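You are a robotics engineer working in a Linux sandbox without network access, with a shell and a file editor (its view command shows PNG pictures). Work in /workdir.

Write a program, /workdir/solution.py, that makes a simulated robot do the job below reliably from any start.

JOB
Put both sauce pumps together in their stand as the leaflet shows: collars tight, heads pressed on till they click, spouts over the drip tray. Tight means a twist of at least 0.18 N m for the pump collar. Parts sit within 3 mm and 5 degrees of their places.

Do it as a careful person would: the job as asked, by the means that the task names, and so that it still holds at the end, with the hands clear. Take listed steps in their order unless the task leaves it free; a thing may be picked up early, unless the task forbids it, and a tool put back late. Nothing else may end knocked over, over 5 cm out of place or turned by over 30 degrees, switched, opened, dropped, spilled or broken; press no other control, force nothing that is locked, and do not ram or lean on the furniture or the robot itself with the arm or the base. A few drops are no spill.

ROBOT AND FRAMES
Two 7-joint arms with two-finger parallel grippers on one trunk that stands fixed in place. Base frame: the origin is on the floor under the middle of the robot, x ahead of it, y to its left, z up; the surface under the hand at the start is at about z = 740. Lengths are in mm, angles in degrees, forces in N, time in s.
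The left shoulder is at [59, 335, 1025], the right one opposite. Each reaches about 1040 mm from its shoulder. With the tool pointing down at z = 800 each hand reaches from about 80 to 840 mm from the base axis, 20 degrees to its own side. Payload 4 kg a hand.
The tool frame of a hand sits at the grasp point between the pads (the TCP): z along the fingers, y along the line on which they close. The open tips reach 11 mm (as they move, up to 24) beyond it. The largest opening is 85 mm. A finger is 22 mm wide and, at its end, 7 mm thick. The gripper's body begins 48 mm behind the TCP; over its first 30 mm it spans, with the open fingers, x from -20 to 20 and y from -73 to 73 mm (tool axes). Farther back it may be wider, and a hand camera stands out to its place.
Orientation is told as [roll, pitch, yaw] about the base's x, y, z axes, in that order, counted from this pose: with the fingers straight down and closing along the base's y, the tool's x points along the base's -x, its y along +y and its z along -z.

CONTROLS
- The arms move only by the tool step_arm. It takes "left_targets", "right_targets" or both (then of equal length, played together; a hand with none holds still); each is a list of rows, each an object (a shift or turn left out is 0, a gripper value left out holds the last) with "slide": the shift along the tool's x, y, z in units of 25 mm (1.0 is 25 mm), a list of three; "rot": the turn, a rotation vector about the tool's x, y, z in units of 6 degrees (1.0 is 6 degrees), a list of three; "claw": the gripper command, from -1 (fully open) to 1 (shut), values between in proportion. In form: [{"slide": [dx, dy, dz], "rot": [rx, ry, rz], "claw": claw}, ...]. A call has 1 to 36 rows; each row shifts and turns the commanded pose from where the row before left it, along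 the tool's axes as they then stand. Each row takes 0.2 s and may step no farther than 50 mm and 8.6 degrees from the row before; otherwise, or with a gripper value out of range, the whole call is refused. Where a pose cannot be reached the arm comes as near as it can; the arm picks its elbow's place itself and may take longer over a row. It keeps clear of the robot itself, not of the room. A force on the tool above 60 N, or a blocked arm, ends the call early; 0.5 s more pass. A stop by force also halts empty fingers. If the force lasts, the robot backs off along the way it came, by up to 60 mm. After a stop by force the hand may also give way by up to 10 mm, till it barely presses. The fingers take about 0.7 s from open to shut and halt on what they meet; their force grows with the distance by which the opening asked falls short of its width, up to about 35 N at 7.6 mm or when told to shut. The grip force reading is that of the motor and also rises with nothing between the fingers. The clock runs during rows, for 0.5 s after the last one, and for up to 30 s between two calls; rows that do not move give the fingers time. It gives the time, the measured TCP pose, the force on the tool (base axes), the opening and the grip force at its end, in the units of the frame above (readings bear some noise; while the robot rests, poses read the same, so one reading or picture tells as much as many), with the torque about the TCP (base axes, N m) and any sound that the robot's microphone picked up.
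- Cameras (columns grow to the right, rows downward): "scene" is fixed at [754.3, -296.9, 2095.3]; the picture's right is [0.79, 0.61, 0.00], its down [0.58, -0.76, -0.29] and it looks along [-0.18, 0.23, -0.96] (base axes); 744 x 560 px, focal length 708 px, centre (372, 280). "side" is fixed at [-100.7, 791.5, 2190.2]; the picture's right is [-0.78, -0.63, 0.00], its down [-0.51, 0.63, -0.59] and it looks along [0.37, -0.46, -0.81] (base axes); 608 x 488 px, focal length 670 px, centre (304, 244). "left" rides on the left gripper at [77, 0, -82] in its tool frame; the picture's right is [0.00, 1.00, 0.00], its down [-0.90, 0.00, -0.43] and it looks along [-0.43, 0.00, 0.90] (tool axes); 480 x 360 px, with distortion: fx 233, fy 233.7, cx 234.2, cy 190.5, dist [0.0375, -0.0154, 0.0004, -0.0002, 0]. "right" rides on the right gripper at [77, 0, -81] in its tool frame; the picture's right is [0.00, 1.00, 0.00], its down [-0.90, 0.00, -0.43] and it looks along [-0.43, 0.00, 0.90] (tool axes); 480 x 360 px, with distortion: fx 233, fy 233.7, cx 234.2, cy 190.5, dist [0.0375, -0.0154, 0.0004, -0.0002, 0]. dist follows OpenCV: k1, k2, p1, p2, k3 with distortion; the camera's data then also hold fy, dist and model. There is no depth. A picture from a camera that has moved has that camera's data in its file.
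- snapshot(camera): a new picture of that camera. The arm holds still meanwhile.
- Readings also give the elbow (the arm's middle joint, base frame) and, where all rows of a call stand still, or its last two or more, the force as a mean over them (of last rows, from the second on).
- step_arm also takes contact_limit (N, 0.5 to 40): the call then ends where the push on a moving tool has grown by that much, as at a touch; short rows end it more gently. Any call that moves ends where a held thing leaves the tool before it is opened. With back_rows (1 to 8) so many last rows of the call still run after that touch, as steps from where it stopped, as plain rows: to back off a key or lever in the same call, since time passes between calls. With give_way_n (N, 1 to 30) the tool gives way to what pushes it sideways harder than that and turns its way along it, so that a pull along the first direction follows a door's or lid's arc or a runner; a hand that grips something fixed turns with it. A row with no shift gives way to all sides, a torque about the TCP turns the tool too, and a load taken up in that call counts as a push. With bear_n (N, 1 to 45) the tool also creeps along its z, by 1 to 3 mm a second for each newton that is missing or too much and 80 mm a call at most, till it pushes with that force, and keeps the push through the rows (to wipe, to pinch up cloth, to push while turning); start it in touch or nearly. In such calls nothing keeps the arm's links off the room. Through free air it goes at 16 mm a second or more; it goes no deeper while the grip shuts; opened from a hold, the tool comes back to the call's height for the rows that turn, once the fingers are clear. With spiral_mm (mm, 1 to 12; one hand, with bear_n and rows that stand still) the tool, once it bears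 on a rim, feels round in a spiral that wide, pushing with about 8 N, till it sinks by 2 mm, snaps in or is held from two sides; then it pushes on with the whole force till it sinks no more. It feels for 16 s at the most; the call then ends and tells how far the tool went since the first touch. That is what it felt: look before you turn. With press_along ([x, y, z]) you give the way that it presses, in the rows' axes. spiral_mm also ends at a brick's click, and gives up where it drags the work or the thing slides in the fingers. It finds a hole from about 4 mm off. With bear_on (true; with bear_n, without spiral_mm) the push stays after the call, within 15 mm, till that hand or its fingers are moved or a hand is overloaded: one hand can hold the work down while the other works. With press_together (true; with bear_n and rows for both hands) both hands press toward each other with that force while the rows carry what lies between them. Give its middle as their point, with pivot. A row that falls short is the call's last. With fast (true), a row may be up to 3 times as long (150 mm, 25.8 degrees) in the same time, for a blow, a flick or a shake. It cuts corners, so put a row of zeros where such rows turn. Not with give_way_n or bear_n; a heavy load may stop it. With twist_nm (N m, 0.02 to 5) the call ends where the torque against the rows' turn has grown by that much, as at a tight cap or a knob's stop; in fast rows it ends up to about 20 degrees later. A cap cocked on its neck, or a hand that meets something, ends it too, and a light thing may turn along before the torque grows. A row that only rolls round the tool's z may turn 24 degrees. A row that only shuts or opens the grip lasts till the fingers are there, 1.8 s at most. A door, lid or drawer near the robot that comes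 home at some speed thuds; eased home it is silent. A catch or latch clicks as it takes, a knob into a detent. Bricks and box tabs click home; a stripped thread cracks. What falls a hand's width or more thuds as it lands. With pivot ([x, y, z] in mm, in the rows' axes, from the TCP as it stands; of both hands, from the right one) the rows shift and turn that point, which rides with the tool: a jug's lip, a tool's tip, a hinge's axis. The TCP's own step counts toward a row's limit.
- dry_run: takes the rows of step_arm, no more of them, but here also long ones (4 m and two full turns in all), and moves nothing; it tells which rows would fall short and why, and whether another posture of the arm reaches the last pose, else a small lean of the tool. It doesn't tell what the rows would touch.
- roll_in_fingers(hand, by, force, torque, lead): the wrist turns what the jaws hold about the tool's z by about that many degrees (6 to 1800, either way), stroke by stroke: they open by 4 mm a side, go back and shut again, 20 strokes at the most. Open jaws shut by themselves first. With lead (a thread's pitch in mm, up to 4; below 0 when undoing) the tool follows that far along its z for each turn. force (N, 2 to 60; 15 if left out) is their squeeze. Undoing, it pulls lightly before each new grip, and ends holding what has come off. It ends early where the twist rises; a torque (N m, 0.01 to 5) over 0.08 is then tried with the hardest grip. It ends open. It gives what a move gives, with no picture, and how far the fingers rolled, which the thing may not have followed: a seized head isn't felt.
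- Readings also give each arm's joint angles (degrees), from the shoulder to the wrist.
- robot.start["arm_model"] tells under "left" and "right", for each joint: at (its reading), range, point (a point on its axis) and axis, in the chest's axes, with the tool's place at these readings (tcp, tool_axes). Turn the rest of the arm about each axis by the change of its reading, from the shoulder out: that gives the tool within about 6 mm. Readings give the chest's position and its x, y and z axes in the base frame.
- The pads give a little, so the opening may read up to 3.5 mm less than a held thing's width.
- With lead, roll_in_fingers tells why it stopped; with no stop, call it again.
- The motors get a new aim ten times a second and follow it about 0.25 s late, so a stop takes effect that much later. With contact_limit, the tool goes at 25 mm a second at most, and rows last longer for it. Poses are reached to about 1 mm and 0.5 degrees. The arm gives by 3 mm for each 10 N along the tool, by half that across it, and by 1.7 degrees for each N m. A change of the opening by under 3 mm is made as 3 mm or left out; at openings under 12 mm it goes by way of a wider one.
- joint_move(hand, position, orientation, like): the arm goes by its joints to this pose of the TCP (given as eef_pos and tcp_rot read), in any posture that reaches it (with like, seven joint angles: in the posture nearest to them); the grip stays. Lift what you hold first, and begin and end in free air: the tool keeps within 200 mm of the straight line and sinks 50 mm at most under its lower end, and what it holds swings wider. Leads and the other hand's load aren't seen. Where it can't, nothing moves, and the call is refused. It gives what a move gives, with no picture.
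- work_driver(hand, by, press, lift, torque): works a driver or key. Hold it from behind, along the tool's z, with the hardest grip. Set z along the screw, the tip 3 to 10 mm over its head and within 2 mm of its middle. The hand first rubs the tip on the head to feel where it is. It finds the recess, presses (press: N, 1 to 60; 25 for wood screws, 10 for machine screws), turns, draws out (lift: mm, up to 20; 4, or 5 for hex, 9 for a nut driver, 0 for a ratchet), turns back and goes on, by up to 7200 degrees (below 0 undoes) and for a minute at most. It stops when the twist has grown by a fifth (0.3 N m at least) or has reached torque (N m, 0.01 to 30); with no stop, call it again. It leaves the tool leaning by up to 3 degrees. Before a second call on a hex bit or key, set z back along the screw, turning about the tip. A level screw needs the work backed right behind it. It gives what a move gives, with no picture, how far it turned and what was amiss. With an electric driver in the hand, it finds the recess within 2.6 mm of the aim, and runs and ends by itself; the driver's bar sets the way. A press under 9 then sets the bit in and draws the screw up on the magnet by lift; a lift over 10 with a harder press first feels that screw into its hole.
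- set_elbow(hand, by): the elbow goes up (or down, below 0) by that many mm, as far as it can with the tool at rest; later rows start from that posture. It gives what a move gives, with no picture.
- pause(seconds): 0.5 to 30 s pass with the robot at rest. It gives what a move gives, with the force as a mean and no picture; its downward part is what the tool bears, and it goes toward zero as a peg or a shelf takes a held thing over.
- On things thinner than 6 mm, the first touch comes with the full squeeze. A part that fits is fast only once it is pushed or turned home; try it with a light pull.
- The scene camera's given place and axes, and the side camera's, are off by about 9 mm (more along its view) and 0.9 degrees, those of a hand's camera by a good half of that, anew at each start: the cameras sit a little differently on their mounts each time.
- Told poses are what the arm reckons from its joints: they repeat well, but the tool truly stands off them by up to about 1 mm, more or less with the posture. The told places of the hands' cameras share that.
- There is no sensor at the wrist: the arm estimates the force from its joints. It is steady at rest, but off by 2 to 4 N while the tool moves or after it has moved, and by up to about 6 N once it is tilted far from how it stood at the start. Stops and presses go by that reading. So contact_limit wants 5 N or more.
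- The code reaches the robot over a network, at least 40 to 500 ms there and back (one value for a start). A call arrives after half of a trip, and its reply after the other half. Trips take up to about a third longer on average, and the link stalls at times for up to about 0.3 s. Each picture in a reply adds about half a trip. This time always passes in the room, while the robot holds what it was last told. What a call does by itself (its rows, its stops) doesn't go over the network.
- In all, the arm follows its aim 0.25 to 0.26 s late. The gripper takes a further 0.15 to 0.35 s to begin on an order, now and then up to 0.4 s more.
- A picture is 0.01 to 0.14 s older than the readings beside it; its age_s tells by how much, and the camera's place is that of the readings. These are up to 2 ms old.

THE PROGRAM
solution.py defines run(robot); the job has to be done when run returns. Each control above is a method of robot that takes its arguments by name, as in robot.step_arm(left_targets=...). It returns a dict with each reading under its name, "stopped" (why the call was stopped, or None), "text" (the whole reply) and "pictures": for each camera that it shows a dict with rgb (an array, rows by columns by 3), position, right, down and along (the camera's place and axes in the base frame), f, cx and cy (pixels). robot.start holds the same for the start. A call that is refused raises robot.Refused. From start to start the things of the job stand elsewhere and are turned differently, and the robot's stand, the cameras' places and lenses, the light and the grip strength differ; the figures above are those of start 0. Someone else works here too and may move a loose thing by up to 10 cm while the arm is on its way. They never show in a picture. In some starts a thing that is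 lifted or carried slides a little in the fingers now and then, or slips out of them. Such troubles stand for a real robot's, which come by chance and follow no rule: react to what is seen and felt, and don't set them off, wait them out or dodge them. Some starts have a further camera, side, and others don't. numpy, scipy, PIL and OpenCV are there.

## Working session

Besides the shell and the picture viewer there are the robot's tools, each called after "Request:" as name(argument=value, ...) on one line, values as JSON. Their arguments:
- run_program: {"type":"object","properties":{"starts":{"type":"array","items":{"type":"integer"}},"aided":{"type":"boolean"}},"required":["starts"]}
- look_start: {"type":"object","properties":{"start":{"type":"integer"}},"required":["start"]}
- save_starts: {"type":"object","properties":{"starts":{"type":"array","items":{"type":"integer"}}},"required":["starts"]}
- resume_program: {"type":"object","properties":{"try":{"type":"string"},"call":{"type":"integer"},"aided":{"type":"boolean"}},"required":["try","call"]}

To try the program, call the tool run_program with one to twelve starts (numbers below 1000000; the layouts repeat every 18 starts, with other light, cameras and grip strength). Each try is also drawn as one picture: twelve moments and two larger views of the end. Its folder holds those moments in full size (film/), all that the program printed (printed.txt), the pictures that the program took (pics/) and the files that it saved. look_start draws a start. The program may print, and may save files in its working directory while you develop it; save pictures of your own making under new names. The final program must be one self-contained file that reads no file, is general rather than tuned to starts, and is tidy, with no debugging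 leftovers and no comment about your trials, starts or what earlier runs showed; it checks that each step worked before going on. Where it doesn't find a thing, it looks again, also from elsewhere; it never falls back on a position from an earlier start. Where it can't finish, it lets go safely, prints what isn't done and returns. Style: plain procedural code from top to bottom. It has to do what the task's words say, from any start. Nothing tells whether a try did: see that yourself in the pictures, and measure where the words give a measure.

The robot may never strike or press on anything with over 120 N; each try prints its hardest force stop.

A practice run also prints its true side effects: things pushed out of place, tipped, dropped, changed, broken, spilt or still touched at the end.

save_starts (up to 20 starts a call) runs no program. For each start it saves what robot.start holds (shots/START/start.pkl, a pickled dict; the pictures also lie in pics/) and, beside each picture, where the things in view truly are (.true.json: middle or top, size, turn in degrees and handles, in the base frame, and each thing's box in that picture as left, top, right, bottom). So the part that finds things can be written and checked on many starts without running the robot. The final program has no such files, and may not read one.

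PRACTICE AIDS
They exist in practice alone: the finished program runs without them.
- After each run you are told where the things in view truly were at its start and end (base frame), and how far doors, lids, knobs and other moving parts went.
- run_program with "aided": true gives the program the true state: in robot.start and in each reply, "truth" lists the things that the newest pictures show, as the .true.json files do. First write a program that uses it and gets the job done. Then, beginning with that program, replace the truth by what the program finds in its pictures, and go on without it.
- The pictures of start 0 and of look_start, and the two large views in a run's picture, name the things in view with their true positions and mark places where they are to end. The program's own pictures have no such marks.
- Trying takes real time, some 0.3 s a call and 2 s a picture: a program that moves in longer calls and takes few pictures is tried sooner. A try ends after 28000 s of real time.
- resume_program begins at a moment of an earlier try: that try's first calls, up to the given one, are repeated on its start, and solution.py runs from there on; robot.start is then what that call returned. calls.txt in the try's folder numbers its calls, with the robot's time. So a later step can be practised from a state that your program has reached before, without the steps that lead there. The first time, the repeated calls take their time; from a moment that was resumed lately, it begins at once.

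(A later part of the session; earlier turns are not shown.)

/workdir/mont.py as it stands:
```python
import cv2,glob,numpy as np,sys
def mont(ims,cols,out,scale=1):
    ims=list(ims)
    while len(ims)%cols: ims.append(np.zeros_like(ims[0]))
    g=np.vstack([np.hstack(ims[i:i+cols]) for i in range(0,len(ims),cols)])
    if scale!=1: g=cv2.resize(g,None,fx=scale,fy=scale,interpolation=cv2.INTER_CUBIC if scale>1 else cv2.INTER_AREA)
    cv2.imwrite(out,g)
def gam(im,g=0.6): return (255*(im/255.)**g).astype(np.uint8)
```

```bash
cd /workdir && cat src/d_see.py src/e_find.py
```

```text
# ---------------------------------------------------------------- pictures

mount = {hand: np.eye(4) for hand in HANDS}     # how each hand camera sits off its told place


def make_view(picture, hand, tool_pose, width):
    K = np.array([[picture['f'], 0, picture['cx']], [0, picture.get('fy', picture['f']), picture['cy']], [0, 0, 1]])
    rgb = np.asarray(picture['rgb'], np.uint8)
    maps = cv2.initUndistortRectifyMap(K, np.array(picture.get('dist', np.zeros(5)), float), None, K,
                                       rgb.shape[1::-1], cv2.CV_32FC1)
    rgb = cv2.remap(rgb, *maps, cv2.INTER_CUBIC, borderMode=cv2.BORDER_REPLICATE)
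    smooth = cv2.GaussianBlur(rgb.astype(np.float32), (0, 0), 0.6)
    mixed = smooth @ np.array([[0.33, 0.8, 0.4], [0.34, -0.8, 0.4], [0.33, 0, -0.8]], np.float32)
    gx, gy = cv2.Scharr(mixed, -1, 1, 0, scale=1 / 32), cv2.Scharr(mixed, -1, 0, 1, scale=1 / 32)
    tensor = np.dstack([(gx * gx).sum(2), (gx * gy).sum(2), (gy * gy).sum(2)])
    tensor /= (cv2.GaussianBlur(smooth.mean(2), (0, 0), 8)[..., None] + 30) ** 2
    told = shift(*picture['position'])
    told[:3, :3] = Rotation.from_matrix(np.array([picture[k] for k in ('right', 'down', 'along')]).T).as_matrix()
    lines = np.dstack([tensor[..., 0] - tensor[..., 2], 2 * tensor[..., 1]])
    lines = cv2.GaussianBlur(lines / (norm(lines, axis=2, keepdims=True) + 0.03 ** 2), (0, 0), 1.0)
    return dict(hand=hand, K=K, told=told, own=np.eye(4), tool=tool_pose, rgb=rgb, tensor=tensor, lines=lines,
                fingers=shape(gripper(width, width + 1)[:9], 1000))


def camera(view):
    return view['told'] @ mount[view['hand']] @ view['own']


def project(view, points):
    """Pixels of points given in the camera's frame."""
    K = view['K']
    return points[..., :2] / np.maximum(points[..., 2:], 1) * [K[0, 0], K[1, 1]] + K[:2, 2]


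def sample(image, pixels, how=cv2.INTER_LINEAR):
    return cv2.remap(image, pixels.astype(np.float32), None, how)


def body(kind, pose):
    return dict(kind=kind, T=pose)


def middle(thing):
    return apply(thing['T'], SHAPE[thing['kind']]['middle'])


def bulk(thing):
    return apply(thing['T'], SHAPE[thing['kind']]['bulk'])


def visible_edges(view, thing, others=()):
    """The thing's edge points that the view shows: in its own frame, as pixels, and their normals there."""
    cam = camera(view)
    relative = inv(cam) @ thing['T']
    points, directions = outline(SHAPE[thing['kind']], inv(relative)[:3, 3])
    pixels = project(view, apply(relative, points))
    keep = (pixels > 4).all(1) & (pixels < np.array(view['rgb'].shape[1::-1]) - 5).all(1)
    covers = [(view['fingers'], view['tool'])] + [(SHAPE[o['kind']], o['T']) for o in others if o is not thing]
    for model, pose in covers:
        if keep.any():
            keep[keep] = ~hidden(model, apply(inv(pose) @ thing['T'], points[keep]), apply(inv(pose), cam[:3, 3]))
    points, pixels = points[keep], pixels[keep]
    along = unit(project(view, apply(relative, points + 0.1 * directions[keep])) - pixels)
    return points, pixels, along[:, ::-1] * [1, -1]


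def match_edges(view, pixels, normals, blur):
    """For each pixel, how far along its normal the picture has an edge, and how surely."""
    steps = np.arange(-int(3 * blur + 2), int(3 * blur + 2) + 0.1, 0.5)
    J = sample(view['tensor'], pixels[:, None] + steps[:, None] * normals[:, None], cv2.INTER_CUBIC)
    nx, ny = normals[:, :1], normals[:, 1:]
    across = J[..., 0] * nx ** 2 + 2 * J[..., 1] * nx * ny + J[..., 2] * ny ** 2
    strength = (across - 4 * (J[..., 0] + J[..., 2] - across)).clip(0)[:, 1:-1]
    g = np.sqrt(across.clip(1e-9))
    a, b, c = g[:, :-2], g[:, 1:-1], g[:, 2:]
    peak = (b > a) & (b >= c)
    place = steps[1:-1] + np.where(peak, 0.25 * (a - c) / np.minimum(a - 2 * b + c, -1e-9), 0)
    weight = peak * strength / (strength + 0.02 ** 2) * np.exp(-0.5 * (place / blur) ** 2)
    total = weight.sum(1)
    return (weight * place).sum(1) / (total + 1e-9), total


def edge_equations(view, thing, others, blur):
    """Pixel errors of a thing's edges, their weights, and how they change as the thing or the camera moves."""
    points, pixels, normals = visible_edges(view, thing, others)
    if len(points) < 5:
        return np.zeros(0), np.zeros(0), np.zeros((0, 6)), np.zeros((0, 6))
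    errors, sureness = match_edges(view, pixels, normals, blur)
    relative = inv(camera(view)) @ thing['T']
    seen = apply(relative, points)
    g = normals * view['K'].diagonal()[:2] / seen[:, 2:]
    g = np.c_[g, -(g * seen[:, :2]).sum(1) / seen[:, 2]]
    h = g @ relative[:3, :3]
    return (errors, sureness, np.c_[h, np.radians(np.cross(points, h))], -np.c_[g, np.radians(np.cross(seen, g))])


def fit(thing, views, blurs, slack, others=(), home=None, about=None):
    """Moves a thing onto its edges in the views and returns the share of its outline that they bear out.

    slack tells how far (mm and degrees, in the frame about) it is expected to lie from the pose home.
    """
    home = thing['T'] if home is None else home
    M = inv(shift(*middle(thing)) if about is None else about) @ thing['T']
    carry = np.block([[M[:3, :3], np.radians(np.cross(M[:3, 3], M[:3, :3], axisb=0).T)], [np.zeros((3, 3)), M[:3, :3]]])
    prior = carry.T @ np.diag(1 / np.array(slack, float) ** 2) @ carry
    support = 0.0
    for blur in blurs:
        errors, sureness, J, _ = (np.concatenate(c) for c in zip(*(edge_equations(v, thing, others, blur) for v in views)))
        if len(errors) < 8:
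            return 0.0
        weights = sureness / (sureness + 0.15) / (0.6 + 0.3 * blur) ** 2
        pull = J.T @ (weights * errors) + prior @ motion(inv(thing['T']) @ home)
        thing['T'] = thing['T'] @ nudge(np.linalg.solve(J.T @ (J * weights[:, None]) + prior, pull))
        support = np.minimum(sureness, 1).mean()
    return support


def shifted_pixels(view, points, shifts):
    """Pixels (shift, point) of points in the base frame under each of the shifts."""
    into = view['K'] @ inv(camera(view))[:3]
    a, b = (points @ into[:, :3].T + into[:, 3]).astype(np.float32), (shifts @ into[:, :3].T).astype(np.float32)
    depth = np.maximum(a[:, 2] + b[:, 2:], 1)
    return cv2.merge([(a[:, i] + b[:, i:i + 1]) / depth for i in (0, 1)])


def edge_scores(thing, views, shifts, others=(), most=70):
    """How well the thing's edges lie along those of the views, under each of the shifts."""
    total, count = np.zeros(len(shifts)), 20
    for view in views:
        points, _, normals = visible_edges(view, thing, others)
        if len(points) > 5:
            every = 1 + len(points) // most
            points, (nx, ny) = points[::every], normals[::every].T
            lines = sample(view['lines'], shifted_pixels(view, apply(thing['T'], points), shifts))
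            total += lines.reshape(len(shifts), -1) @ np.c_[nx * nx - ny * ny, 2 * nx * ny].ravel().astype(np.float32)
            count += len(points)
    return total / count


def calibrate(views, things, slacks, blurs):
    """Fits the cameras' mounts together with things that lie still on the table."""
    homes = [np.eye(4)] * (2 + len(views)) + [t['T'] for t in things]
    prior = 1 / np.concatenate([[4, 4, 8, 0.4, 0.4, 0.4]] * 2 + [[0.4, 0.4, 0.4, 0.06, 0.06, 0.06]] * len(views) + slacks) ** 2
    for blur in blurs:
        poses = [mount[hand] for hand in HANDS] + [v['own'] for v in views] + [t['T'] for t in things]
        A = np.diag(prior)
        b = prior * np.concatenate([motion(inv(pose) @ home) for pose, home in zip(poses, homes)])
        for (i, view), (j, thing) in itertools.product(enumerate(views, 2), enumerate(things, 2 + len(views))):
            errors, sureness, by_thing, by_camera = edge_equations(view, thing, things, blur)
            weights = sureness / (sureness + 0.15) / (1 + 0.5 * blur) ** 2
            J = np.c_[by_camera, by_camera, by_thing]
            at = (6 * np.array([[HANDS.index(view['hand'])], [i], [j]]) + np.arange(6)).ravel()
            A[np.ix_(at, at)] += J.T @ (J * weights[:, None])
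            b[at] += J.T @ (weights * errors)
        poses = [pose @ nudge(d) for pose, d in zip(poses, np.linalg.solve(A, b).reshape(-1, 6))]
        mount.update(zip(HANDS, poses))
        for view, pose in zip(views, poses[2:]):
            view['own'] = pose
        for thing, pose in zip(things, poses[2 + len(views):]):
            thing['T'] = pose


def spot(stand, view):
    """Where a view that may be well off its told place shows the stand: the support and the pose."""
    shifts = lattice(np.arange(-24, 25, 2), np.arange(-24, 25, 2), np.arange(-10, 11, 5))
    tries = []
    for yaw in (-2, 0, 2):
        seen = body('stand', stand['T'] @ turn(Z, yaw))
        seen['T'] = shift(*shifts[edge_scores(seen, [view], shifts, most=200).argmax()]) @ seen['T']
        tries.append((fit(seen, [view], (2, 1.5, 1.5, 1, 1, 1, 0.7, 0.7), (5, 5, 5, 0.6, 0.6, 2)), seen['T']))
    return max(tries, key=lambda t: t[0])

# ---------------------------------------------------------------- colours

# Each material's red against green, blue against green and brightness, as logarithms and
# relative to the wood of the table; then the spreads of the three.
PAINTS = {
    'wood': [(0, 0, 0, 0.04, 0.07, 0.4)],
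    'mat': [(-0.32, 0.38, 0, 0.022, 0.022, 0.45)],
    'grey': [(-0.235, 0.335, -0.3, 0.022, 0.025, 0.9), (-0.235, 0.33, -1.7, 0.06, 0.06, 0.5)],
    'cream': [(-0.21, 0.28, 0.25, 0.025, 0.03, 0.45)],
    'red': [(1.3, 0.35, -1.9, 0.45, 0.25, 0.7), (0.3, 0.33, -0.7, 0.3, 0.07, 0.5)],
    'brown': [(0.33, -0.08, -1.5, 0.14, 0.12, 0.6), (-0.03, 0.2, -0.8, 0.1, 0.07, 0.4)],
    'blue': [(-0.75, 0.85, -0.5, 0.22, 0.2, 0.5)],
}
wood = {}       # the table's colour in each camera


def balance_white(view):
    light = np.log(view['rgb'][:230:2, ::2].reshape(-1, 3) + 4.0)
    red, green, blue = light.T
    light = light[(red - green > 0.1) & (green - blue > 0.25) & (green > 3.6)]
    wood[view['hand']] = np.median(light - light[:, 1:2], 0) + np.median(light[:, 1])


def paints(view):
    """For each material, how likely each pixel shows it (at half size); 'any' is 0 where the hand is in the way."""
    if 'paints' not in view:
        light = np.log(cv2.pyrDown(view['rgb'].astype(np.float32)) + 4) - wood[view['hand']]
        tint = light @ np.array([[1, 0, 0], [-1, -1, 1], [0, 1, 0]])
        likely = {name: sum((1 + (((tint - row[:3]) / row[3:]) ** 2).sum(2) / 4) ** -4 / np.prod(row[3:]) for row in rows)
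                  for name, rows in PAINTS.items()}
        free = np.ones(light.shape[:2], np.float32)
        free[:3] = 0
        for corners in apply(inv(camera(view)) @ view['tool'], view['fingers']['corners']).reshape(-1, 8, 3):
            cv2.fillConvexPoly(free, cv2.convexHull(np.int32(project(view, corners) / 2)), 0)
        total = sum(likely.values())
        share = {name: (free * p / total).astype(np.float32) for name, p in likely.items()}
        view['paints'] = dict(any=free, ground=share['wood'] + share['mat'], mat=share['mat'], red=share['red'], brown=share['brown'],
                              blue=share['blue'], pale=share['grey'] + share['cream'] + 0.4 * share['brown'])
    return view['paints']


def paint_share(views, paint, points, shifts):
    """For each shift and point, the share of the views that show this material there."""
    found, seen = 0, 0.2
    for view in views:
        pixels = shifted_pixels(view, points, shifts) / 2
        found = found + sample(paints(view)[paint], pixels)
        seen = seen + sample(paints(view)['any'], pixels)
    return found / seen


# ---------------------------------------------------------------- finding things

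# Each kind's material, the turn about its z that changes nothing, and the ways it can lie (turns about x and y).
KINDS = {
    'stand': ('pale', 360, [(0, 0)]),
    'left mat': ('mat', 360, [(0, 0)]),
    'right mat': ('mat', 360, [(0, 0)]),
    'strawberry jar': ('red', 180, [(0, 0), (90, 0), (0, 90), (180, 0)]),
    'chocolate jar': ('brown', 180, [(0, 0), (90, 0), (0, 90), (180, 0)]),
    'tray': ('pale', 180, [(0, 0), (90, 0), (180, 0)]),
    'lid': ('pale', 180, [(0, 0), (180, 0)]),
    'head': ('pale', 360, [(0, 0), (180, 0), (0, 76), (0, -76)]),
    'barrel': ('pale', 0, [(0, 0), (87, 0), (180, 0)]),
    'collar': ('pale', 0, [(0, 0), (90, 0), (180, 0)]),
    'plunger': ('pale', 0, [(0, 0), (84, 0)]),
    'ball': ('blue', 0, [(0, 0)]),
}
FLAT = ('stand', 'left mat', 'right mat')
CELL, CORNER, FAR_CORNER = 5.0, np.array([180, -570, TABLE + 5]), (870, 540)    # the grid over the table


def resting(kind, rest):
    """The pose of a thing that lies in this way with its middle over the origin."""
    thing = body(kind, turn(X, rest[0]) @ turn(Y, rest[1]))
    return shift(*-middle(thing)[:2], -bulk(thing)[:, 2].min()) @ thing['T']


def surroundings(thing):
    """Points within a thing, and points just beside it as seen from above."""
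    inside = apply(thing['T'], SHAPE[thing['kind']]['inside'])
    points = np.vstack([bulk(thing)[::3] + 11 * turn(Z, a)[:3, 0] for a in range(0, 360, 45)])
    points = points[cKDTree(bulk(thing)[:, :2]).query(points[:, :2])[0] > 8]
    return inside, spread(points)


def guesses(kind, rest, volume, count):
    """The poses at which the form of a kind best fills a volume of its material."""
    found = []
    margin = 44
    padded = np.pad(volume, ((0, 0), (margin, margin), (margin, margin)))
    layers, rows, columns = volume.shape
    pose = resting(kind, rest)
    inside, beside = surroundings(body(kind, pose))
    period = KINDS[kind][1] if rest[0] % 180 == rest[1] == 0 else 360
    radius = min(norm(inside[:, :2], axis=1).max(), 110)
    yaws = np.linspace(0, period, 1 + int(np.radians(period) * radius / 7), endpoint=False)
    for yaw in range(-10, 11, 2) if 'mat' in kind else yaws:
        score = np.zeros((rows, columns), np.float32)
        for points, weight in ((inside, 1 / 60), (beside, -0.6 / 60)):
            cells = np.rint(apply(turn(Z, yaw), points) / CELL).astype(int) + [margin, margin, 0]
            score += weight * sum(padded[min(k, layers - 1), i:i + rows, j:j + columns] for i, j, k in cells)
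        for i, j in np.argwhere((score >= cv2.dilate(score, np.ones((5, 5)))) & (score > max(0.15, 0.4 * score.max()))):
            found.append((score[i, j], shift(*CORNER + CELL * np.array([i, j, 0])) @ turn(Z, yaw) @ pose))
    kept, forms = [], []
    for _, pose in sorted(found, key=lambda f: -f[0])[:30 * count]:
        form = apply(pose, SHAPE[kind]['inside'])
        if len(kept) < count and all(norm(form - other, axis=1).mean() > 13 for other in forms):
            kept.append(body(kind, pose))
            forms.append(form)
    return kept


def showing(views, thing, most=4):
    """The views that show the thing best."""
    points = apply(thing['T'], SHAPE[thing['kind']]['inside'])
    shares = [sample(paints(v)['any'], shifted_pixels(v, points, np.zeros((1, 3))) / 2).mean() for v in views]
    worth = [share / norm(camera(v)[:3, 3] - points.mean(0)) for share, v in zip(shares, views)]
    return [views[i] for i in np.argsort(worth)[::-1][:most] if shares[i] > 0.3]


def colour_match(thing, views):
    inside, beside = (paint_share(views, KINDS[thing['kind']][0], p, np.zeros((1, 3))).mean() for p in surroundings(thing))
    return inside - 0.5 * beside


def overlap(thing, others):
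    """Whether the thing would lie within one of the others or within the table."""
    points = apply(thing['T'], SHAPE[thing['kind']]['inside'])
    return points[:, 2].min() < TABLE - 4 or any(
        (clearance(SHAPE[o['kind']], apply(inv(o['T']), points)) < 0).mean() > 0.35 for o in others if o is not thing)


def turned(thing, rotation):
    """The thing turned about its middle by a rotation vector of the base frame."""
    return body(thing['kind'], shift(*middle(thing)) @ turn(rotation, 1) @ shift(*-middle(thing)) @ thing['T'])


def on_table(T):
    return frame(unit(T[:3, 0] * [1, 1, 0]), Z, (T[0, 3], T[1, 3], TABLE))


def settle(tries, views, others, reach=9):
    """Of rough poses of a thing, the one that the views bear out best after a fit."""
    shifts = lattice(np.linspace(-reach, reach, 11), np.linspace(-reach, reach, 11), (-5, 0, 5))
    ranked = []
    for thing in tries:
        scores = edge_scores(thing, showing(views, thing), shifts)
        ranked.append((scores.max(), body(thing['kind'], shift(*shifts[scores.argmax()]) @ thing['T'])))
    best = dict(score=0)
    for _, thing in sorted(ranked, key=lambda r: -r[0])[:4]:
        seen_in = showing(views, thing)
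        if seen_in:
            near = [o for o in others if norm(middle(o) - middle(thing)) < 150]
            slack, home = (4, 4, 4, 4, 4, 4), thing['T']
            if thing['kind'] in FLAT:
                slack, home = (4, 4, 0.3, 0.05, 0.05, 4), on_table(home)
            support = fit(thing, seen_in, (1.5, 1.5, 1, 1, 1, 0.7, 0.7), slack, near, home)
            thing['parts'] = support, colour_match(thing, seen_in)
            thing['score'] = 0 if overlap(thing, near) else support + 0.3 * thing['parts'][1]
            best = max(best, thing, key=lambda t: t['score'])
    return best


def wobbles(thing, size):
    """The thing turned both ways and, unless it always lies flat, tilted to six sides."""
    if thing['kind'] in FLAT:
        return [turned(thing, a * Z) for a in np.linspace(-size, size, 10) / 3]
    return [turned(thing, size * axis) for axis in [turn(Z, a)[:3, 0] for a in range(0, 360, 60)] + [Z / 2, -Z / 2]]


def polish(best, views, others):
    for _ in range(3):
        better = settle(wobbles(best, 7), views, others, 6) if best['score'] else best
        if better['score'] < best['score'] + 0.03:
            break
        best = better
    return best


def disc(size):
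    return cv2.getStructuringElement(cv2.MORPH_ELLIPSE, (size, size))


def paint_volume(views, paint, layers=22):
    """The share of a material in a grid over the table: layers, then x, then y."""
    rows, columns = (np.arange(a, b, CELL) for a, b in zip(CORNER, FAR_CORNER))
    shifts = lattice(CORNER[2] + CELL * np.arange(layers), rows, [0])[:, [1, 2, 0]]
    return paint_share(views, paint, lattice([0], columns, [0]), shifts).reshape(layers, len(rows), -1)


def footprints(others, shape_of_map):
    """A map of the table with 1 where one of these things stands."""
    covered = np.zeros(shape_of_map, np.uint8)
    for other in others:
        if 'mat' not in other['kind']:
            cv2.fillConvexPoly(covered, cv2.convexHull(np.int32(np.rint((bulk(other) - CORNER)[:, 1::-1] / CELL))), 1)
    return covered


def table_edges(views):
    """The grid cells of the table's near, right and left edges."""
    bare = paint_volume(views, 'ground', 1)[0] > 0.6
    near = np.argmax(bare.mean(1) > 0.4)
    across = np.flatnonzero(np.convolve(bare[near:near + 80].mean(0) > 0.4, np.ones(7), 'same') > 3.5)
    return near, across[0], across[-1]


def clutter_map(views, others):
    """Where something big that is no part of the job stands on the table."""
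    ground = np.max([paint_volume([v], 'ground', 1)[0] for v in views], 0) > 0.5
    covered = np.uint8(~ground & (cv2.dilate(footprints(others, ground.shape), disc(5)) == 0))
    return covered & cv2.dilate(cv2.morphologyEx(covered, cv2.MORPH_OPEN, disc(19)), disc(11))


def search(kind, volume, views, others, doubt):
    """The best find of a kind; doubt is held against all ways of lying but upright."""
    def worth(thing):
        return thing['score'] and thing['score'] - doubt * (kind != 'ball' and thing['T'][2, 2] < 0.7)

    volume = volume * (1 - footprints(others, volume.shape[1:]))
    if 'mat' in kind:
        volume *= SIDE[kind.split()[0]] * np.arange(CORNER[1], FAR_CORNER[1], CELL) > 0
    upright, *fallen = KINDS[kind][2]
    tries = guesses(kind, upright, volume, 6 if kind in FLAT else 40)
    best = settle(tries, views, others)
    if best['score'] < 0.8 and kind != 'ball':
        tilted = [t for thing in tries[:8] for t in wobbles(thing, 22 if kind == 'collar' else 13)]
        best = max(best, settle(tilted, views, others), key=worth)
    best = polish(best, views, others)
    for rest in fallen:
        if worth(best) < 1.05 - 2 * doubt:
            best = max(best, polish(settle(guesses(kind, rest, volume, 10), views, others), views, others), key=worth)
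    return best
```

```bash
cd /workdir && cat src/f_plan.py
```

```text
# ---------------------------------------------------------------- room to move

things = []     # all that has been found; a part that is in its place has 'placed'
room = dict(clutter=np.zeros((0, 3)), wall=-480.0)
held = {}       # hand, part and the part's pose in the tool frame, while something is carried
hand_models = {}
OPENING = 13    # how much wider than a part the fingers open


def hand_model(width, spare=0):
    """The hand as it closes on something this wide, with its pads short of that by spare."""
    key = round(width), spare
    if key not in hand_models:
        hand_models[key] = shape(gripper(key[0] + spare, min(key[0] + OPENING, 85)), 1000)
    return hand_models[key]


def gap_to(model, T, points):
    """The least distance between a hand at this pose and any of the points, up to 25."""
    local = apply(inv(T), points)
    local = local[(local[:, 2] < 50) & (abs(local[:, 1]) < 100) & (abs(local[:, 0] - 22) < 103)]
    return min(clearance(model, local).min(), 25) if len(local) else 25


def gap_to_room(model, T):
    return min(gap_to(model, T, room['clutter']), apply(T, model['corners'])[:, 1].min() - room['wall'])


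def gap(model, T, points):
    """The least distance between a hand and the points, the room, the table and what lies flat on it."""
    corners = apply(T, model['corners'])
    flat = [clearance(SHAPE[t['kind']], apply(inv(t['T']), corners)).min() for t in things if t['kind'] in FLAT]
    return min([gap_to(model, T, points), gap_to_room(model, T), corners[:, 2].min() - TABLE] + flat)


def obstacles(hand, near, but=None):
    """Points of the things round a place, and of the other hand."""
    points = np.vstack([bulk(t) for t in things if t is not but] + [apply(aim[OTHER[hand]], hand_model(73)['bulk'])])
    return points[(points[:, 2] > TABLE + 11) & (norm(points[:, :2] - near[:2], axis=1) < 380)]


def travel_level():
    return max([TABLE + 115] + [bulk(t)[:, 2].max() for t in things if t is not held.get('part')]) + 18


def raised(T, points, level):
    """The pose lifted till all of these points of the tool frame lie over the level."""
    return shift(z=max(0, level - apply(T, points)[:, 2].min())) @ T


def route(hand, start, goal, model, points, roll=None):
    """Up from the start, over all things and clear of the room, and down to the goal."""
    level = travel_level()
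    first, last = raised(start, points, level), raised(goal, points, level)
    way = [first]
    for T in sweep(hand, first, last, roll)[:-1]:
        T = raised(T, points, level)
        for _ in range(12):
            if min(gap_to_room(model, T) - 12, apply(T, points)[:, 1].min() - room['wall'] - 12) > 0:
                break
            T = shift(*10 * unit((np.array([420, 0, 0]) - T[:3, 3]) * [1, 1, 0])) @ T
        way.append(T)
    return way + [last, goal]


def carried(hand):
    """The hand as it is now, and its outermost points together with those of its load."""
    if held.get('hand') != hand:
        model = hand_model(reading[hand + '_width'] - OPENING)
        return model, model['corners']
    model = hand_model(reading[hand + '_width'])
    return model, np.vstack([model['corners'], apply(held['T'], SHAPE[held['part']['kind']]['bulk'])])


def travel(hand, goal):
    roll = SIDE[hand] * reading[hand + '_joint angles'][6]
    stopped = move(hand, *route(hand, aim[hand], goal, *carried(hand), roll))
    keep_elbow_up(hand)
    return stopped


# ---------------------------------------------------------------- grips

STANDOFF = 55   # how far back along the fingers a grip begins


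def grips(kind, point, width, yaws, tilts, depths, extra=0):
    """Ways to hold a part, each with the tool's pose in the part's frame.

    The pads touch at the point, where the part is this wide, one of the depths behind the fingertips.
    The hand is tilted off the part's z by an angle between the two tilts, and turned about it by one of the yaws.
    """
    found = []
    for yaw, tilt, depth in itertools.product(yaws, range(-165, 181, 15), depths):
        T = shift(*point) @ turn(Z, yaw) @ turn(Y, tilt) @ DOWN @ shift(z=depth - fingertip(width))
        if tilts[0] <= abs(tilt) <= tilts[1] and gap_to(hand_model(width, 4), T, SHAPE[kind]['bulk']) > 1.2:
            found.append(dict(T=T, width=width, point=np.array(point, float),
                              price=min(abs(tilt) / 20, 3) + depths[0] - depth + extra))
    return found


JAR_GRIPS = grips('strawberry jar', (0, 0, 67), 54, [90], (0, 30), [12]) + \
    grips('strawberry jar', (0, 0, 67), 74, [0], (0, 30), [12], 2)
GRIPS = {
    'strawberry jar': JAR_GRIPS,
    'chocolate jar': JAR_GRIPS,
    'lid': grips('lid', (0, 0, 19), 32, range(0, 180, 15), (0, 30), [8, 5]),
    'barrel': grips('barrel', (0, 0, 89), 29.5, [0], (0, 75), [8, 5]) + grips('barrel', (0, 0, 40), 22, [0], (60, 120), [7], 2),
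    'ball': [g for x in (0, 6, -6) for g in grips('ball', (x, 0, 0), 14, [0], (0, 15), [4.5, 3], abs(x) / 3)],
    'plunger': grips('plunger', (0, 0, 83), 11, [0], (0, 90), [10, 6]),
    'collar': grips('collar', (0, 0, 17), 42, [0], (0, 45), [9, 6]),
    'head': grips('head', (0, 0, 24), 33.5, range(0, 360, 15), (0, 45), [11, 7]),
    'tray': grips('tray', (64, 0, 16.5), 41, [0, 180], (45, 60), [4]) +
    [g for x in (0, 45) for g in grips('tray', (x, 0, 12), 41, [0], (0, 15), [6])],
}


def alike(T, kind):
    """The poses that a part's symmetry makes the same as this one."""
    return [T @ turn(Z, a) for a in range(0, 360, KINDS[kind][1] or 15)]


def price(hand, model, points, close, clear):
    """The price of a hand going through poses close to things, and others that are clear of them."""
    cost = max(strain(hand, T) for T in close[:1] + clear)
    if cost == np.inf:
        return cost
    least = min([gap_to_room(model, T) - 4 for T in clear])
    for T in close:
        least = min(least, gap(model, T, points))
        if least < 0.5:
            return np.inf
    return cost + 12 * np.exp(-least / 3)


def look_offset(kind, goal, T):
    """The shift from over a part's place to where it waits and the camera sees that place."""
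    return shift(*-75 * goal[:3, 1]) if kind == 'tray' else shift(*-40 * unit(T[:3, 0] * [1, 1, 0]))


def holds(part, pose, choices, seated=False):
    """For each choice of hand and grip, the best ways to hold the part at this pose, on the table or in its place."""
    found, level, kind = {}, travel_level(), part['kind']
    centre = middle(body(kind, pose))
    points = {hand: obstacles(hand, centre, part) for hand in HANDS}
    for hand, number in choices:
        if SIDE[hand] * centre[1] < -110 and not seated:
            continue
        grip, ways = GRIPS[kind][number], []
        model = hand_model(grip['width'])
        load = np.vstack([model['corners'], apply(inv(grip['T']), SHAPE[kind]['corners'])])
        for same in alike(pose, kind):
            T = same @ grip['T']
            if T[2, 2] > (0.1 if seated else -0.4):
                continue
            back, waiting = T @ shift(z=-STANDOFF), look_offset(kind, pose, T) @ T if seated else T
            close = [T] if seated else [T, shift(z=45) @ T]
            if seated and kind == 'tray':
                close += [shift(z=15) @ waiting] + [shift(z=z) @ back for z in (0, 40, 80)]
            clear = [raised(back, model['corners'], level), raised(waiting, load, level), raised(T, load, level)]
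            cost = price(hand, model, points[hand], close, clear) + 2 * (1 + T[2, 2]) + grip['price'] / 2
            if cost < np.inf:
                ways.append(dict(price=cost, pose=same, tool=T, empty=clear[0], loaded=clear[1], roll=wrist_roll(hand, T)))
        if ways:
            found[hand, number] = sorted(ways, key=lambda way: way['price'])[:4]
    return found


def joined(part, starts, ends):
    """The plans that take a part from one pose to another with one grip, the best first."""
    return sorted([dict(price=a['price'] + b['price'] + abs(a['roll'] - b['roll']) / 200, hand=hand, part=part,
                        grip=GRIPS[part['kind']][number], start=a, end=b)
                   for hand, number in starts if (hand, number) in ends
                   for a in starts[hand, number] for b in ends[hand, number]], key=lambda plan: plan['price'])


def feasible(plan):
    """Asks the robot whether the arm can go the whole way of a plan."""
    hand, a, b = plan['hand'], plan['start'], plan['end']
    there = sweep(hand, aim[hand], a['empty'], SIDE[hand] * reading[hand + '_joint angles'][6])
    across = sweep(hand, a['loaded'], b['loaded'])
    return in_reach(hand, there[::1 + len(there) // 12] + [a['empty'], a['tool'], a['loaded']] +
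                    across[::1 + len(across) // 12] + [b['loaded'], b['tool'], b['empty']])


def free_places(part):
    """Poses in which the part would lie level and apart from all else, in no particular order."""
    kind = part['kind']
    standing = np.vstack([bulk(t) for t in things if t is not part])
    standing = cKDTree(np.vstack([standing[standing[:, 2] > TABLE + 12], bulk(things[0]), room['clutter']])[:, :2])
    rests = [resting(kind, rest) for rest in KINDS[kind][2] if rest[0] != 180]
    places = lattice(range(340, 661, 40), range(-340, 341, 40), range(0, 360, 20), range(len(rests)))
    for x, y, yaw, rest in np.random.default_rng(0).permutation(places):
        pose = shift(x, y, TABLE) @ turn(Z, yaw) @ rests[int(rest)]
        points = apply(pose, SHAPE[kind]['inside'])
        under = np.min([clearance(SHAPE[t['kind']], apply(inv(t['T']), points * [1, 1, 0] + (TABLE + 5) * Z))
                        for t in things if 'mat' in t['kind']], 0)
        if points[:, 0].min() > room['near'] + 15 and standing.query(points[:, :2])[0].min() > 25:
            if under.max() < -4 or under.min() > 12:
                yield shift(z=10 * (under.max() < 0)) @ pose


def best_of(options, count):
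    return sorted(options, key=lambda choice: options[choice][0]['price'])[:count]


def make_plan(parts, goal):
    """The best way to bring one of the parts to the goal, or else to where it can be taken anew for that."""
    choices = list(itertools.product(HANDS, range(len(GRIPS[parts[0]['kind']]))))
    starts = [holds(part, part['T'], choices) for part in parts]
    direct = [plan for part, start in zip(parts, starts) for plan in joined(part, start, holds(part, goal, start, True))]
    for plan in sorted(direct, key=lambda plan: plan['price'])[:40]:
        if feasible(plan):
            return plan
    detours = []
    for part, start in zip(parts, starts):
        ends = holds(part, goal, choices, True)
        for pose in itertools.islice(free_places(part), 150):
            second = joined(part, holds(part, pose, best_of(ends, 12)), ends)
            first = joined(part, start, holds(part, pose, best_of(start, 12))) if second else []
            detours += [dict(plan, price=plan['price'] + second[0]['price'], detour=True) for plan in first[:3]]
            if len(detours) > 30:
                break
    return next((plan for plan in sorted(detours, key=lambda plan: plan['price']) if feasible(plan)), None)
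```

```bash
cd /workdir && cat src/g_job.py dev.py off.py
```

```text
# ---------------------------------------------------------------- looking

NEEDED = ['left mat', 'right mat', 'strawberry jar', 'chocolate jar', 'tray'] + \
         [kind for kind in ('lid', 'head', 'collar', 'barrel', 'plunger', 'ball') for _ in range(2)]


class GiveUp(Exception):
    pass


def camera_over(x, y, z, yaw, lean):
    """The tool pose that brings the camera to a point; with a lean of 25 it looks straight down."""
    return shift(x, y, z) @ turn(Z, yaw) @ turn(Y, lean) @ DOWN @ shift(-77, 0, 82)


def look(hand):
    if held.get('hand') == hand:
        held['part']['T'] = tool(hand) @ held['T']
    view = make_view(robot.snapshot(camera=hand)['pictures'][hand], hand, tool(hand), reading[hand + '_width'])
    if hand not in wood:
        balance_white(view)
    return view


def look_from(hand, T):
    travel(hand, raised(T, carried(hand)[1], travel_level()))
    return look(hand)


def park(hand):
    T = camera_over(410, 340 * SIDE[hand], 1110, 180, 0)
    if norm(T - aim[hand]) > 10:
        travel(hand, T)


def take_turn(hand):
    """Clears the table for this hand."""
    park(OTHER[hand])


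def forget(thing):
    things[:] = [t for t in things if t is not thing]


def find_stand(hand):
    for x, z in ((540, 1100), (440, 1100), (620, 1080)):
        view = look_from(hand, camera_over(x, 10 * SIDE[hand], z, 180, 20))
        tries = guesses('stand', (0, 0), paint_volume([view], 'pale', 10), 8)
        support, T = max([spot(body('stand', on_table(t['T'])), view) for t in tries] + [(0, None)], key=lambda s: s[0])
        if support > 0.5:
            ray = T[:3, 3] - camera(view)[:3, 3]
            return dict(body('stand', on_table(shift(*ray * (TABLE - T[2, 3]) / ray[2]) @ T)), placed=True)
    raise GiveUp('the stand was not found')


def calibrate_cameras():
    """Finds the stand and, on it, how the hand cameras sit on their mounts."""
    take_turn('left')
    stand = find_stand('left')
    things.append(stand)
    views = []
    for hand in HANDS:
        take_turn(hand)
        s = SIDE[hand]
        views.append(look_from(hand, camera_over(540, 10 * s, 1100, 180, 20)))
        for roll, z in ((-110 * s, 930), (0, 900), (110 * s, 930)):
            views.append(look_from(hand, pose_with_roll(hand, np.r_[stand['T'][:2, 3], z], -Z, roll) @ shift(-20)))
    for view in views:
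        view['support'], T = spot(stand, view)
        view['own'] = inv(camera(view)) @ stand['T'] @ inv(T) @ camera(view)
    views = [v for v in views if v['support'] > 0.45]
    if any(sum(v['hand'] == hand for v in views) < 2 for hand in HANDS):
        raise GiveUp('the stand was not seen well enough to set the cameras')
    calibrate(views, [stand], [[20, 20, 0.5, 0.2, 0.2, 5]], (1, 1, 1, 0.7, 0.7, 0.7))
    return stand


def survey(hand, again):
    """Pictures of this hand's side of the table; each time again from somewhat other places."""
    take_turn(hand)
    set_fingers(hand, 85)
    s = SIDE[hand]
    dx, dy = [(0, 0), (-45, -50), (35, -30)][again % 3]
    return [look_from(hand, camera_over(x + dx, (y + dy) * s, z, yaw, lean)) for x, y, z, yaw, lean in (
        (520, 30, 1080, 180, 20), (600, 170, 1040, 180, 25), (600, 320, 1040, 180, 25), (580, 300, 1040, -90 * s, 22),
        (420, 300, 1040, -90 * s, 22), (340, 250, 1040, 180, 10), (430, 160, 1040, 180, 18))]


def map_room(views):
    """Notes the wall at the table's right edge and what else stands on the table."""
    near, right, left = table_edges(views)
    top = np.zeros_like(paint_volume(views[:1], 'any', 1)[0], np.uint8)
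    top[near + 3:, right + 3:left - 2] = 1
    clutter = clutter_map(views, things)
    room['near'], room['wall'] = CORNER[0] + CELL * near, CORNER[1] + CELL * right - 6
    room['open'] = cv2.dilate(top, disc(15)) * (1 - clutter * top)
    inward = CELL * cv2.distanceTransform(clutter * top, cv2.DIST_L2, 3)[::2, ::2]
    room['clutter'] = np.array([CORNER + [2 * CELL * i, 2 * CELL * j, z] for i, j in np.argwhere((inward > 0) & (inward < 90))
                                for z in 30 + 4 * inward[i, j] - np.array([0, 15, 30])]).reshape(-1, 3)


def refit(thing, views, slack=(2, 2, 1, 1.5, 1.5, 2), reach=5):
    """Fits a thing near where it is thought to be; False if the views show that place without it."""
    views = showing(views, thing)
    near = [t for t in things if t is not thing and norm(middle(t) - middle(thing)) < 260]
    seen = sum(len(visible_edges(v, thing, near)[0]) for v in views)
    if seen < 12 or seen < 0.3 * sum(len(visible_edges(v, thing)[0]) for v in views) and not thing.get('placed'):
        return None
    shifts = lattice(np.linspace(-reach, reach, 11), np.linspace(-reach, reach, 11), [0])
    scores = edge_scores(thing, views, shifts, near) - 0.05 * norm(shifts, axis=1) / reach
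    found = body(thing['kind'], shift(*shifts[scores.argmax()]) @ thing['T'])
    support = fit(found, views, (1.5, 1.5, 1, 1, 0.7, 0.7), slack, near, thing['T'])
    thing['score'] = support + 0.3 * colour_match(found, views)
    if thing['score'] > 0.45:
        thing['T'] = found['T']
    return thing['score'] > 0.45


def missing():
    kinds = list(NEEDED)
    for thing in things[1:]:
        kinds.remove(thing['kind'])
    return kinds


def take_stock(hand):
    """Looks over the table, this hand's side first, till every part is found."""
    first = len(things) == 1
    for again in range(3):
        views = []
        for side in (hand, OTHER[hand]):
            views += survey(side, again)
            if first and side == hand:
                continue
            if first and not again:
                map_room(views)
            for thing in things[:]:
                if not thing.get('placed') and thing['kind'] not in FLAT and refit(thing, views) is False:
                    forget(thing)
            volumes = {}
            for kind in missing():
                paint = KINDS[kind][0]
                if paint not in volumes:
                    volumes[paint] = paint_volume(views, paint) * room['open']
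                found = search(kind, volumes[paint], views, things, 0.15 if first else 0.03)
                if found['score'] > 0.6 - 0.03 * again:
                    things.append(found)
            if first and not again:
                map_room(views)
            if not missing():
                return


# ---------------------------------------------------------------- handling

# For each kind: what it goes into, the mouth of that, how far under the mouth its foot ends up,
# and how far over that place it is let go.
SEATS = {
    'strawberry jar': ('stand', (-POCKET_X, POCKET_Y, 45), 36.7, 0),
    'chocolate jar': ('stand', (POCKET_X, POCKET_Y, 45), 36.7, 0),
    'lid': ('jar', (0, 0, 78), 6, 0),
    'barrel': ('lid', (0, 0, 24), 85, 9),
    'ball': ('barrel', (0, 0, 93), 83, 90),
    'plunger': ('barrel', (0, 0, 93), 62, 0),
    'collar': ('plunger', (0, 0, 102), 60, 6),
    'head': ('plunger', (0, 0, 102), 11, 4.5),
    'tray': ('stand', (0, TRAY_Y, 12.2), 3.9, 0),
}


def seat(kind, pump):
    """The pose of a part in its place."""
    into, mouth, depth, _ = SEATS[kind]
    facing = pump['jar' if kind == 'lid' else 'stand']['T'][:3, 0]
    return frame(unit(facing * [1, 1, 0]), Z, apply(pump[into]['T'], np.array(mouth, float)) - depth * Z)


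def let_go(hand, width):
    held.clear()
    set_fingers(hand, min(width + OPENING, 85))
    move(hand, aim[hand] @ shift(z=-STANDOFF))


def holding(hand, width):
    return abs(reading[hand + '_width'] - width) < 3.5


def pick(plan):
    """Takes a part; whatever has moved meanwhile is forgotten. Tells whether the part is in the hand."""
    hand, part, grip = plan['hand'], plan['part'], plan['grip']
    part['T'] = plan['start']['pose']
    take_turn(hand)
    set_fingers(hand, min(grip['width'] + OPENING, 85))
    travel(hand, plan['start']['empty'])
    for nearer in (False, True):
        if nearer:
            move(hand, part['T'] @ grip['T'] @ shift(z=-STANDOFF + 15))
        view = look(hand)
        near = [t for t in things if not t.get('placed') and t['kind'] not in FLAT and norm(middle(t) - middle(part)) < 130]
        gone = [t for t in near if refit(t, [view]) is False]
        for thing in gone:
            forget(thing)
        if gone:
            return False
    target = part['T'] @ grip['T']
    move(hand, target @ shift(z=-30), target, contact_limit=7)
    if norm(tool(hand)[:3, 3] - target[:3, 3]) < 3:
        set_fingers(hand, 0)
        if holding(hand, grip['width']):
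            held.update(hand=hand, part=part, T=inv(tool(hand)) @ part['T'])
            held['T'][1, 3] -= apply(held['T'], grip['point'])[1]
            return True
    let_go(hand, grip['width'])
    forget(part)
    return False


def fit_in_hand(view):
    """Measures how the part sits in the fingers; tells whether it is still there."""
    part, T = held['part'], view['tool']
    touch = T @ shift(z=12)
    shifts = lattice(np.arange(-8, 8.1), [0], np.arange(-8, 13))
    tries = []
    for tilt in (0, -4, 4, -8, 8, -14, 14, -22, 22) if part['kind'] != 'ball' else (0,):
        turned_part = body(part['kind'], touch @ turn(Y, tilt) @ inv(touch) @ T @ held['T'])
        scores = edge_scores(turned_part, [view], shifts @ T[:3, :3].T, most=120) - 0.012 * norm(shifts, axis=1) - 0.004 * abs(tilt)
        tries.append((scores.max(), shift(*T[:3, :3] @ shifts[scores.argmax()]) @ turned_part['T']))
    found = body(part['kind'], max(tries, key=lambda t: t[0])[1])
    part['score'] = fit(found, [view], (2, 2, 1.5, 1.5, 1, 1, 1), (1, 0.3, 0.6, 0.5, 2, 1.5), about=touch)
    if part['score'] > 0.25:
        part['T'], held['T'] = found['T'], inv(T) @ found['T']
    return part['score'] > 0.25


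def carry(plan):
    hand, width = plan['hand'], plan['grip']['width']
    move(hand, shift(z=30) @ aim[hand], step=15)
    if holding(hand, width):
        travel(hand, plan['end']['loaded'])
    return holding(hand, width)


def put_down(plan):
    hand = plan['hand']
    fit_in_hand(look(hand))
    T = plan['end']['pose'] @ inv(held['T'])
    move(hand, shift(z=20) @ T)
    move(hand, shift(z=-1) @ T, contact_limit=6)
    plan['part']['T'] = plan['end']['pose']


def insert(plan, pump):
    """Sets the part in the hand into its place; tells whether it got there."""
    hand, part, width = plan['hand'], plan['part'], plan['grip']['width']
    kind = part['kind']
    into, _, depth, early = SEATS[kind]
    symmetry = turn(Z, motion(inv(seat(kind, pump)) @ plan['end']['pose'])[5])

    def tool_at(height):
        return shift(z=height) @ seat(kind, pump) @ symmetry @ inv(held['T'])

    over = max(depth + 7, early + 5)
    views = []
    for attempt in range(5):
        if not holding(hand, width):
            return False
        if not attempt:
            views.append(look(hand))
            fit_in_hand(views[-1])
            refit(pump[into], views, (1.5, 1.5, 0.5, 0.5, 0.5, 1))
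            waiting = look_offset(kind, seat(kind, pump), tool_at(0)) @ tool_at(over + 6)
            move(hand, waiting if kind == 'tray' else raised(tool_at(0), carried(hand)[1], travel_level()))
        move(hand, tool_at(over))
        views.append(look(hand))
        if not holding(hand, width):
            return False
        fit_in_hand(views[-1])
        way = [tool_at(over - 2), tool_at(early - 2 * (kind not in ('ball', 'barrel')))]
        if kind == 'collar':
            aside = shift(*(apply(pump['lid']['T'], 24 * Z) - seat(kind, pump)[:3, 3]) * [1, 1, 0])
            way = [way[0], tool_at(24), aside @ tool_at(20), aside @ way[1]]
        move(hand, *way, step=10, contact_limit=6)
        short = tool(hand)[2, 3] - tool_at(early)[2, 3]
        if short > 2.2 and attempt and holding(hand, width):
            call('step_arm', **{hand + '_targets': [{}] * 4}, bear_n=10, spiral_mm=4, press_along=(-tool(hand)[2, :3]).tolist())
            aim[hand] = tool(hand)
            short = tool(hand)[2, 3] - tool_at(early)[2, 3]
        if short < 2.2 and holding(hand, width):
            return True
    return False


def tighten(collar, pump):
    """Screws a collar down and tries it; tells whether it is tight."""
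    axis = apply(pump['lid']['T'], 24 * Z)
    point = np.r_[axis[:2], collar['T'][2, 3] + 8 + fingertip(42)]
    choices = [(strain(hand, T) + norm(T - aim[hand]) / 100 + 2 * norm(T[:3, :3] - aim[hand][:3, :3]), hand, T) for hand in HANDS
               for T in (pose_with_roll(hand, point, -Z, roll) for roll in range(-60, 61, 15))]
    _, hand, T = min(choices, key=lambda c: c[0])
    take_turn(hand)
    set_fingers(hand, 42 + OPENING)
    travel(hand, shift(z=35) @ T)
    move(hand, T, contact_limit=7)
    for _ in range(3):
        call('roll_in_fingers', hand=hand, by=900, force=15, torque=0.3, lead=3)
        aim[hand] = tool(hand)
        if 'rose' in reading['text']:
            break
    set_fingers(hand, 0)
    slack = reading[hand + '_torque'][2]
    for _ in range(4):
        call('step_arm', **{hand + '_targets': [{'rot': [0, 0, 0.25]}] * 2 + [{}]})
        twist = reading[hand + '_torque'][2] - slack
        if twist > 0.33:
            break
    aim[hand] = tool(hand)
    let_go(hand, 42)
    return hand, twist > 0.33


def press_home(hand, since):
    """Presses the head in the hand on till it clicks."""
    for force in (18, 24, 30):
        if any('snap' in text or 'click' in text for text in replies[since:]):
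            break
        call('step_arm', **{hand + '_targets': [{}] * 8}, bear_n=force, press_along=(-tool(hand)[2, :3]).tolist())
        aim[hand] = tool(hand)
    return any('snap' in text or 'click' in text for text in replies[since:])


def install(kind, pump):
    """Brings a part of this kind to its place in a pump, trying again till a picture shows it there."""
    hand = 'left'
    for attempt in range(7):
        if missing():
            take_stock(hand)
        goal = shift(z=SEATS[kind][3]) @ seat(kind, pump)
        parts = [t for t in things if t['kind'] == kind and not t.get('placed')]
        plan = make_plan(parts, goal) if parts else None
        if plan is None:
            raise GiveUp('no way was found to bring the %s to its place' % kind)
        hand, part, since = plan['hand'], plan['part'], len(replies)
        if not pick(plan):
            continue
        done = carry(plan)
        if done and plan.get('detour'):
            put_down(plan)
            let_go(hand, plan['grip']['width'])
            continue
        done = done and insert(plan, pump)
        if done and kind == 'head':
            done = press_home(hand, since)
        part['T'] = tool(hand) @ held['T']
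        let_go(hand, plan['grip']['width'])
        if done and kind == 'collar':
            hand, done = tighten(part, pump)
        if done:
            part['T'] = seat(kind, pump)
            done = kind == 'ball' or refit(part, [look(hand)], (2, 2, 1.5, 1.5, 1.5, 2))
            off = motion(inv(seat(kind, pump)) @ part['T'])
            done = done and norm(off[:3]) < 4
        if done:
            part['placed'] = True
            pump[kind.split()[-1]] = part
            return
        forget(part)
    raise GiveUp('the %s would not go into its place' % kind)


def run(the_robot):
    global robot
    robot = the_robot
    reading.update(robot.start)
    for hand in HANDS:
        aim[hand] = tool(hand)
        keep_elbow_up(hand)
    try:
        stand = calibrate_cameras()
        take_stock('right')
        pumps = [dict(stand=stand), dict(stand=stand)]
        install('strawberry jar', pumps[0])
        install('chocolate jar', pumps[1])
        pumps.sort(key=lambda pump: -pump['jar']['T'][0, 3])
        for kind in ('lid', 'barrel', 'ball', 'plunger', 'collar', 'head'):
            for pump in pumps:
                install(kind, pump)
        install('tray', pumps[0])
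        print('Both pumps are put together.')
    except GiveUp as reason:
        print('Not done:', reason)
    for hand in HANDS:
        park(hand)


# ======== development wrapper
import pickle, time as _time
_run = run
LOG = []
def _wrap(rb):
    class W:
        start = rb.start
        Refused = rb.Refused
        def __getattr__(self, name):
            def f(**kw):
                r = getattr(rb, name)(**kw)
                LOG.append((name, kw, {k: ({c: {a: b for a, b in p.items() if a != 'rgb'} for c, p in v.items()} if k == 'pictures' else v) for k, v in r.items()}))
                return r
            return f
    return W()
def run(rb):
    t0 = _time.time()
    LOG.append(('start', {}, {k: v for k, v in rb.start.items() if k != 'pictures'}))
    try:
        _run(_wrap(rb))
    finally:
        pickle.dump(LOG, open('log.pkl', 'wb'))
        print('real', round(_time.time() - t0), 'cpu', round(_time.process_time()), 'calls', len(LOG))
# offline helpers: load program pieces and recorded runs
import glob,pickle,json,time,sys,os
src=''.join(open(f).read()+'\n' for f in sorted(glob.glob('/workdir/src/*.py')))
open('/workdir/prog.py','w').write(src)
import prog as P
from prog import *
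from mont import mont,gam
KIND={'pump stand':'stand','jar lid':'lid','pump barrel':'barrel','valve ball':'ball','pump plunger':'plunger','pump collar':'collar','pump head':'head','drip tray':'tray','strawberry jar':'strawberry jar','chocolate jar':'chocolate jar'}
MID={'stand':(0,0,22.5),'lid':(0,0,12),'barrel':(0,0,46.5),'ball':(0,0,0),'plunger':(0,0,51),'collar':(0,0,13.3),'head':(0,-36,13.3),'tray':(0,0,9.5),'strawberry jar':(0,0,39),'chocolate jar':(0,0,39)}
def rundir(s): return sorted(glob.glob(f'/workdir/runs/*_start{s}'))[-1]
def load_run(d,only=None,make=True):
    L=pickle.load(open(d+'/log.pkl','rb')); files=[f for f in sorted(glob.glob(d+'/pics/*.png')) if not os.path.basename(f).startswith('000')]
    views=[];i=0;truth={}
    for n,k,r in L:
        if n=='snapshot':
            f=files[i]; i+=1; h=k['camera']
            if h in HANDS and (only is None or only(i-1)):
                p=dict(r['pictures'][h]); p['rgb']=cv2.imread(f)[:,:,::-1].copy()
                v=make_view(p,h,P.tool(h),P.reading[h+'_width']); v['file']=f; v['truth']=r.get('truth'); views.append(v)
        elif n!='dry_run': P.reading.update(r)
        for t in r.get('truth',[]):
            if t['name'] in KIND: truth[(t['name'],t['centre'][1]>0 and 'stand' not in t['name'])]=t
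    return views,list(truth.values())
def truth_body(t):
    k=KIND[t['name']]; b=body(k,shift(*t['centre'])@turn(Z,t['yaw'])@shift(*(-np.array(MID[k])))); b['truth']=t
    if k=='stand': b['T'][2,3]=740
    return b
def draw(view,things,scale=2,g=.6,others=()):
    im=cv2.resize(gam(view['rgb'][:,:,::-1],g),None,fx=scale,fy=scale,interpolation=cv2.INTER_CUBIC)
    for t in things:
        _,uv,_=visible_edges(view,t,others)
        for u,v in (uv+.5)*scale-.5: cv2.circle(im,(int(u*8),int(v*8)),5,(0,255,0),-1,cv2.LINE_AA,3)
    return im
def crop(view,thing,size=240,scale=3,others=(),g=.6,things=None):
    im=draw(view,things or [thing],scale,g,others); c=project(view,apply(inv(camera(view))@thing['T'],SHAPE[thing['kind']]['inside'].mean(0)))
    return cv2.getRectSubPix(im,(size,size),tuple(float(x) for x in c*scale))
np.set_printoptions(suppress=True,linewidth=200,precision=2)
```

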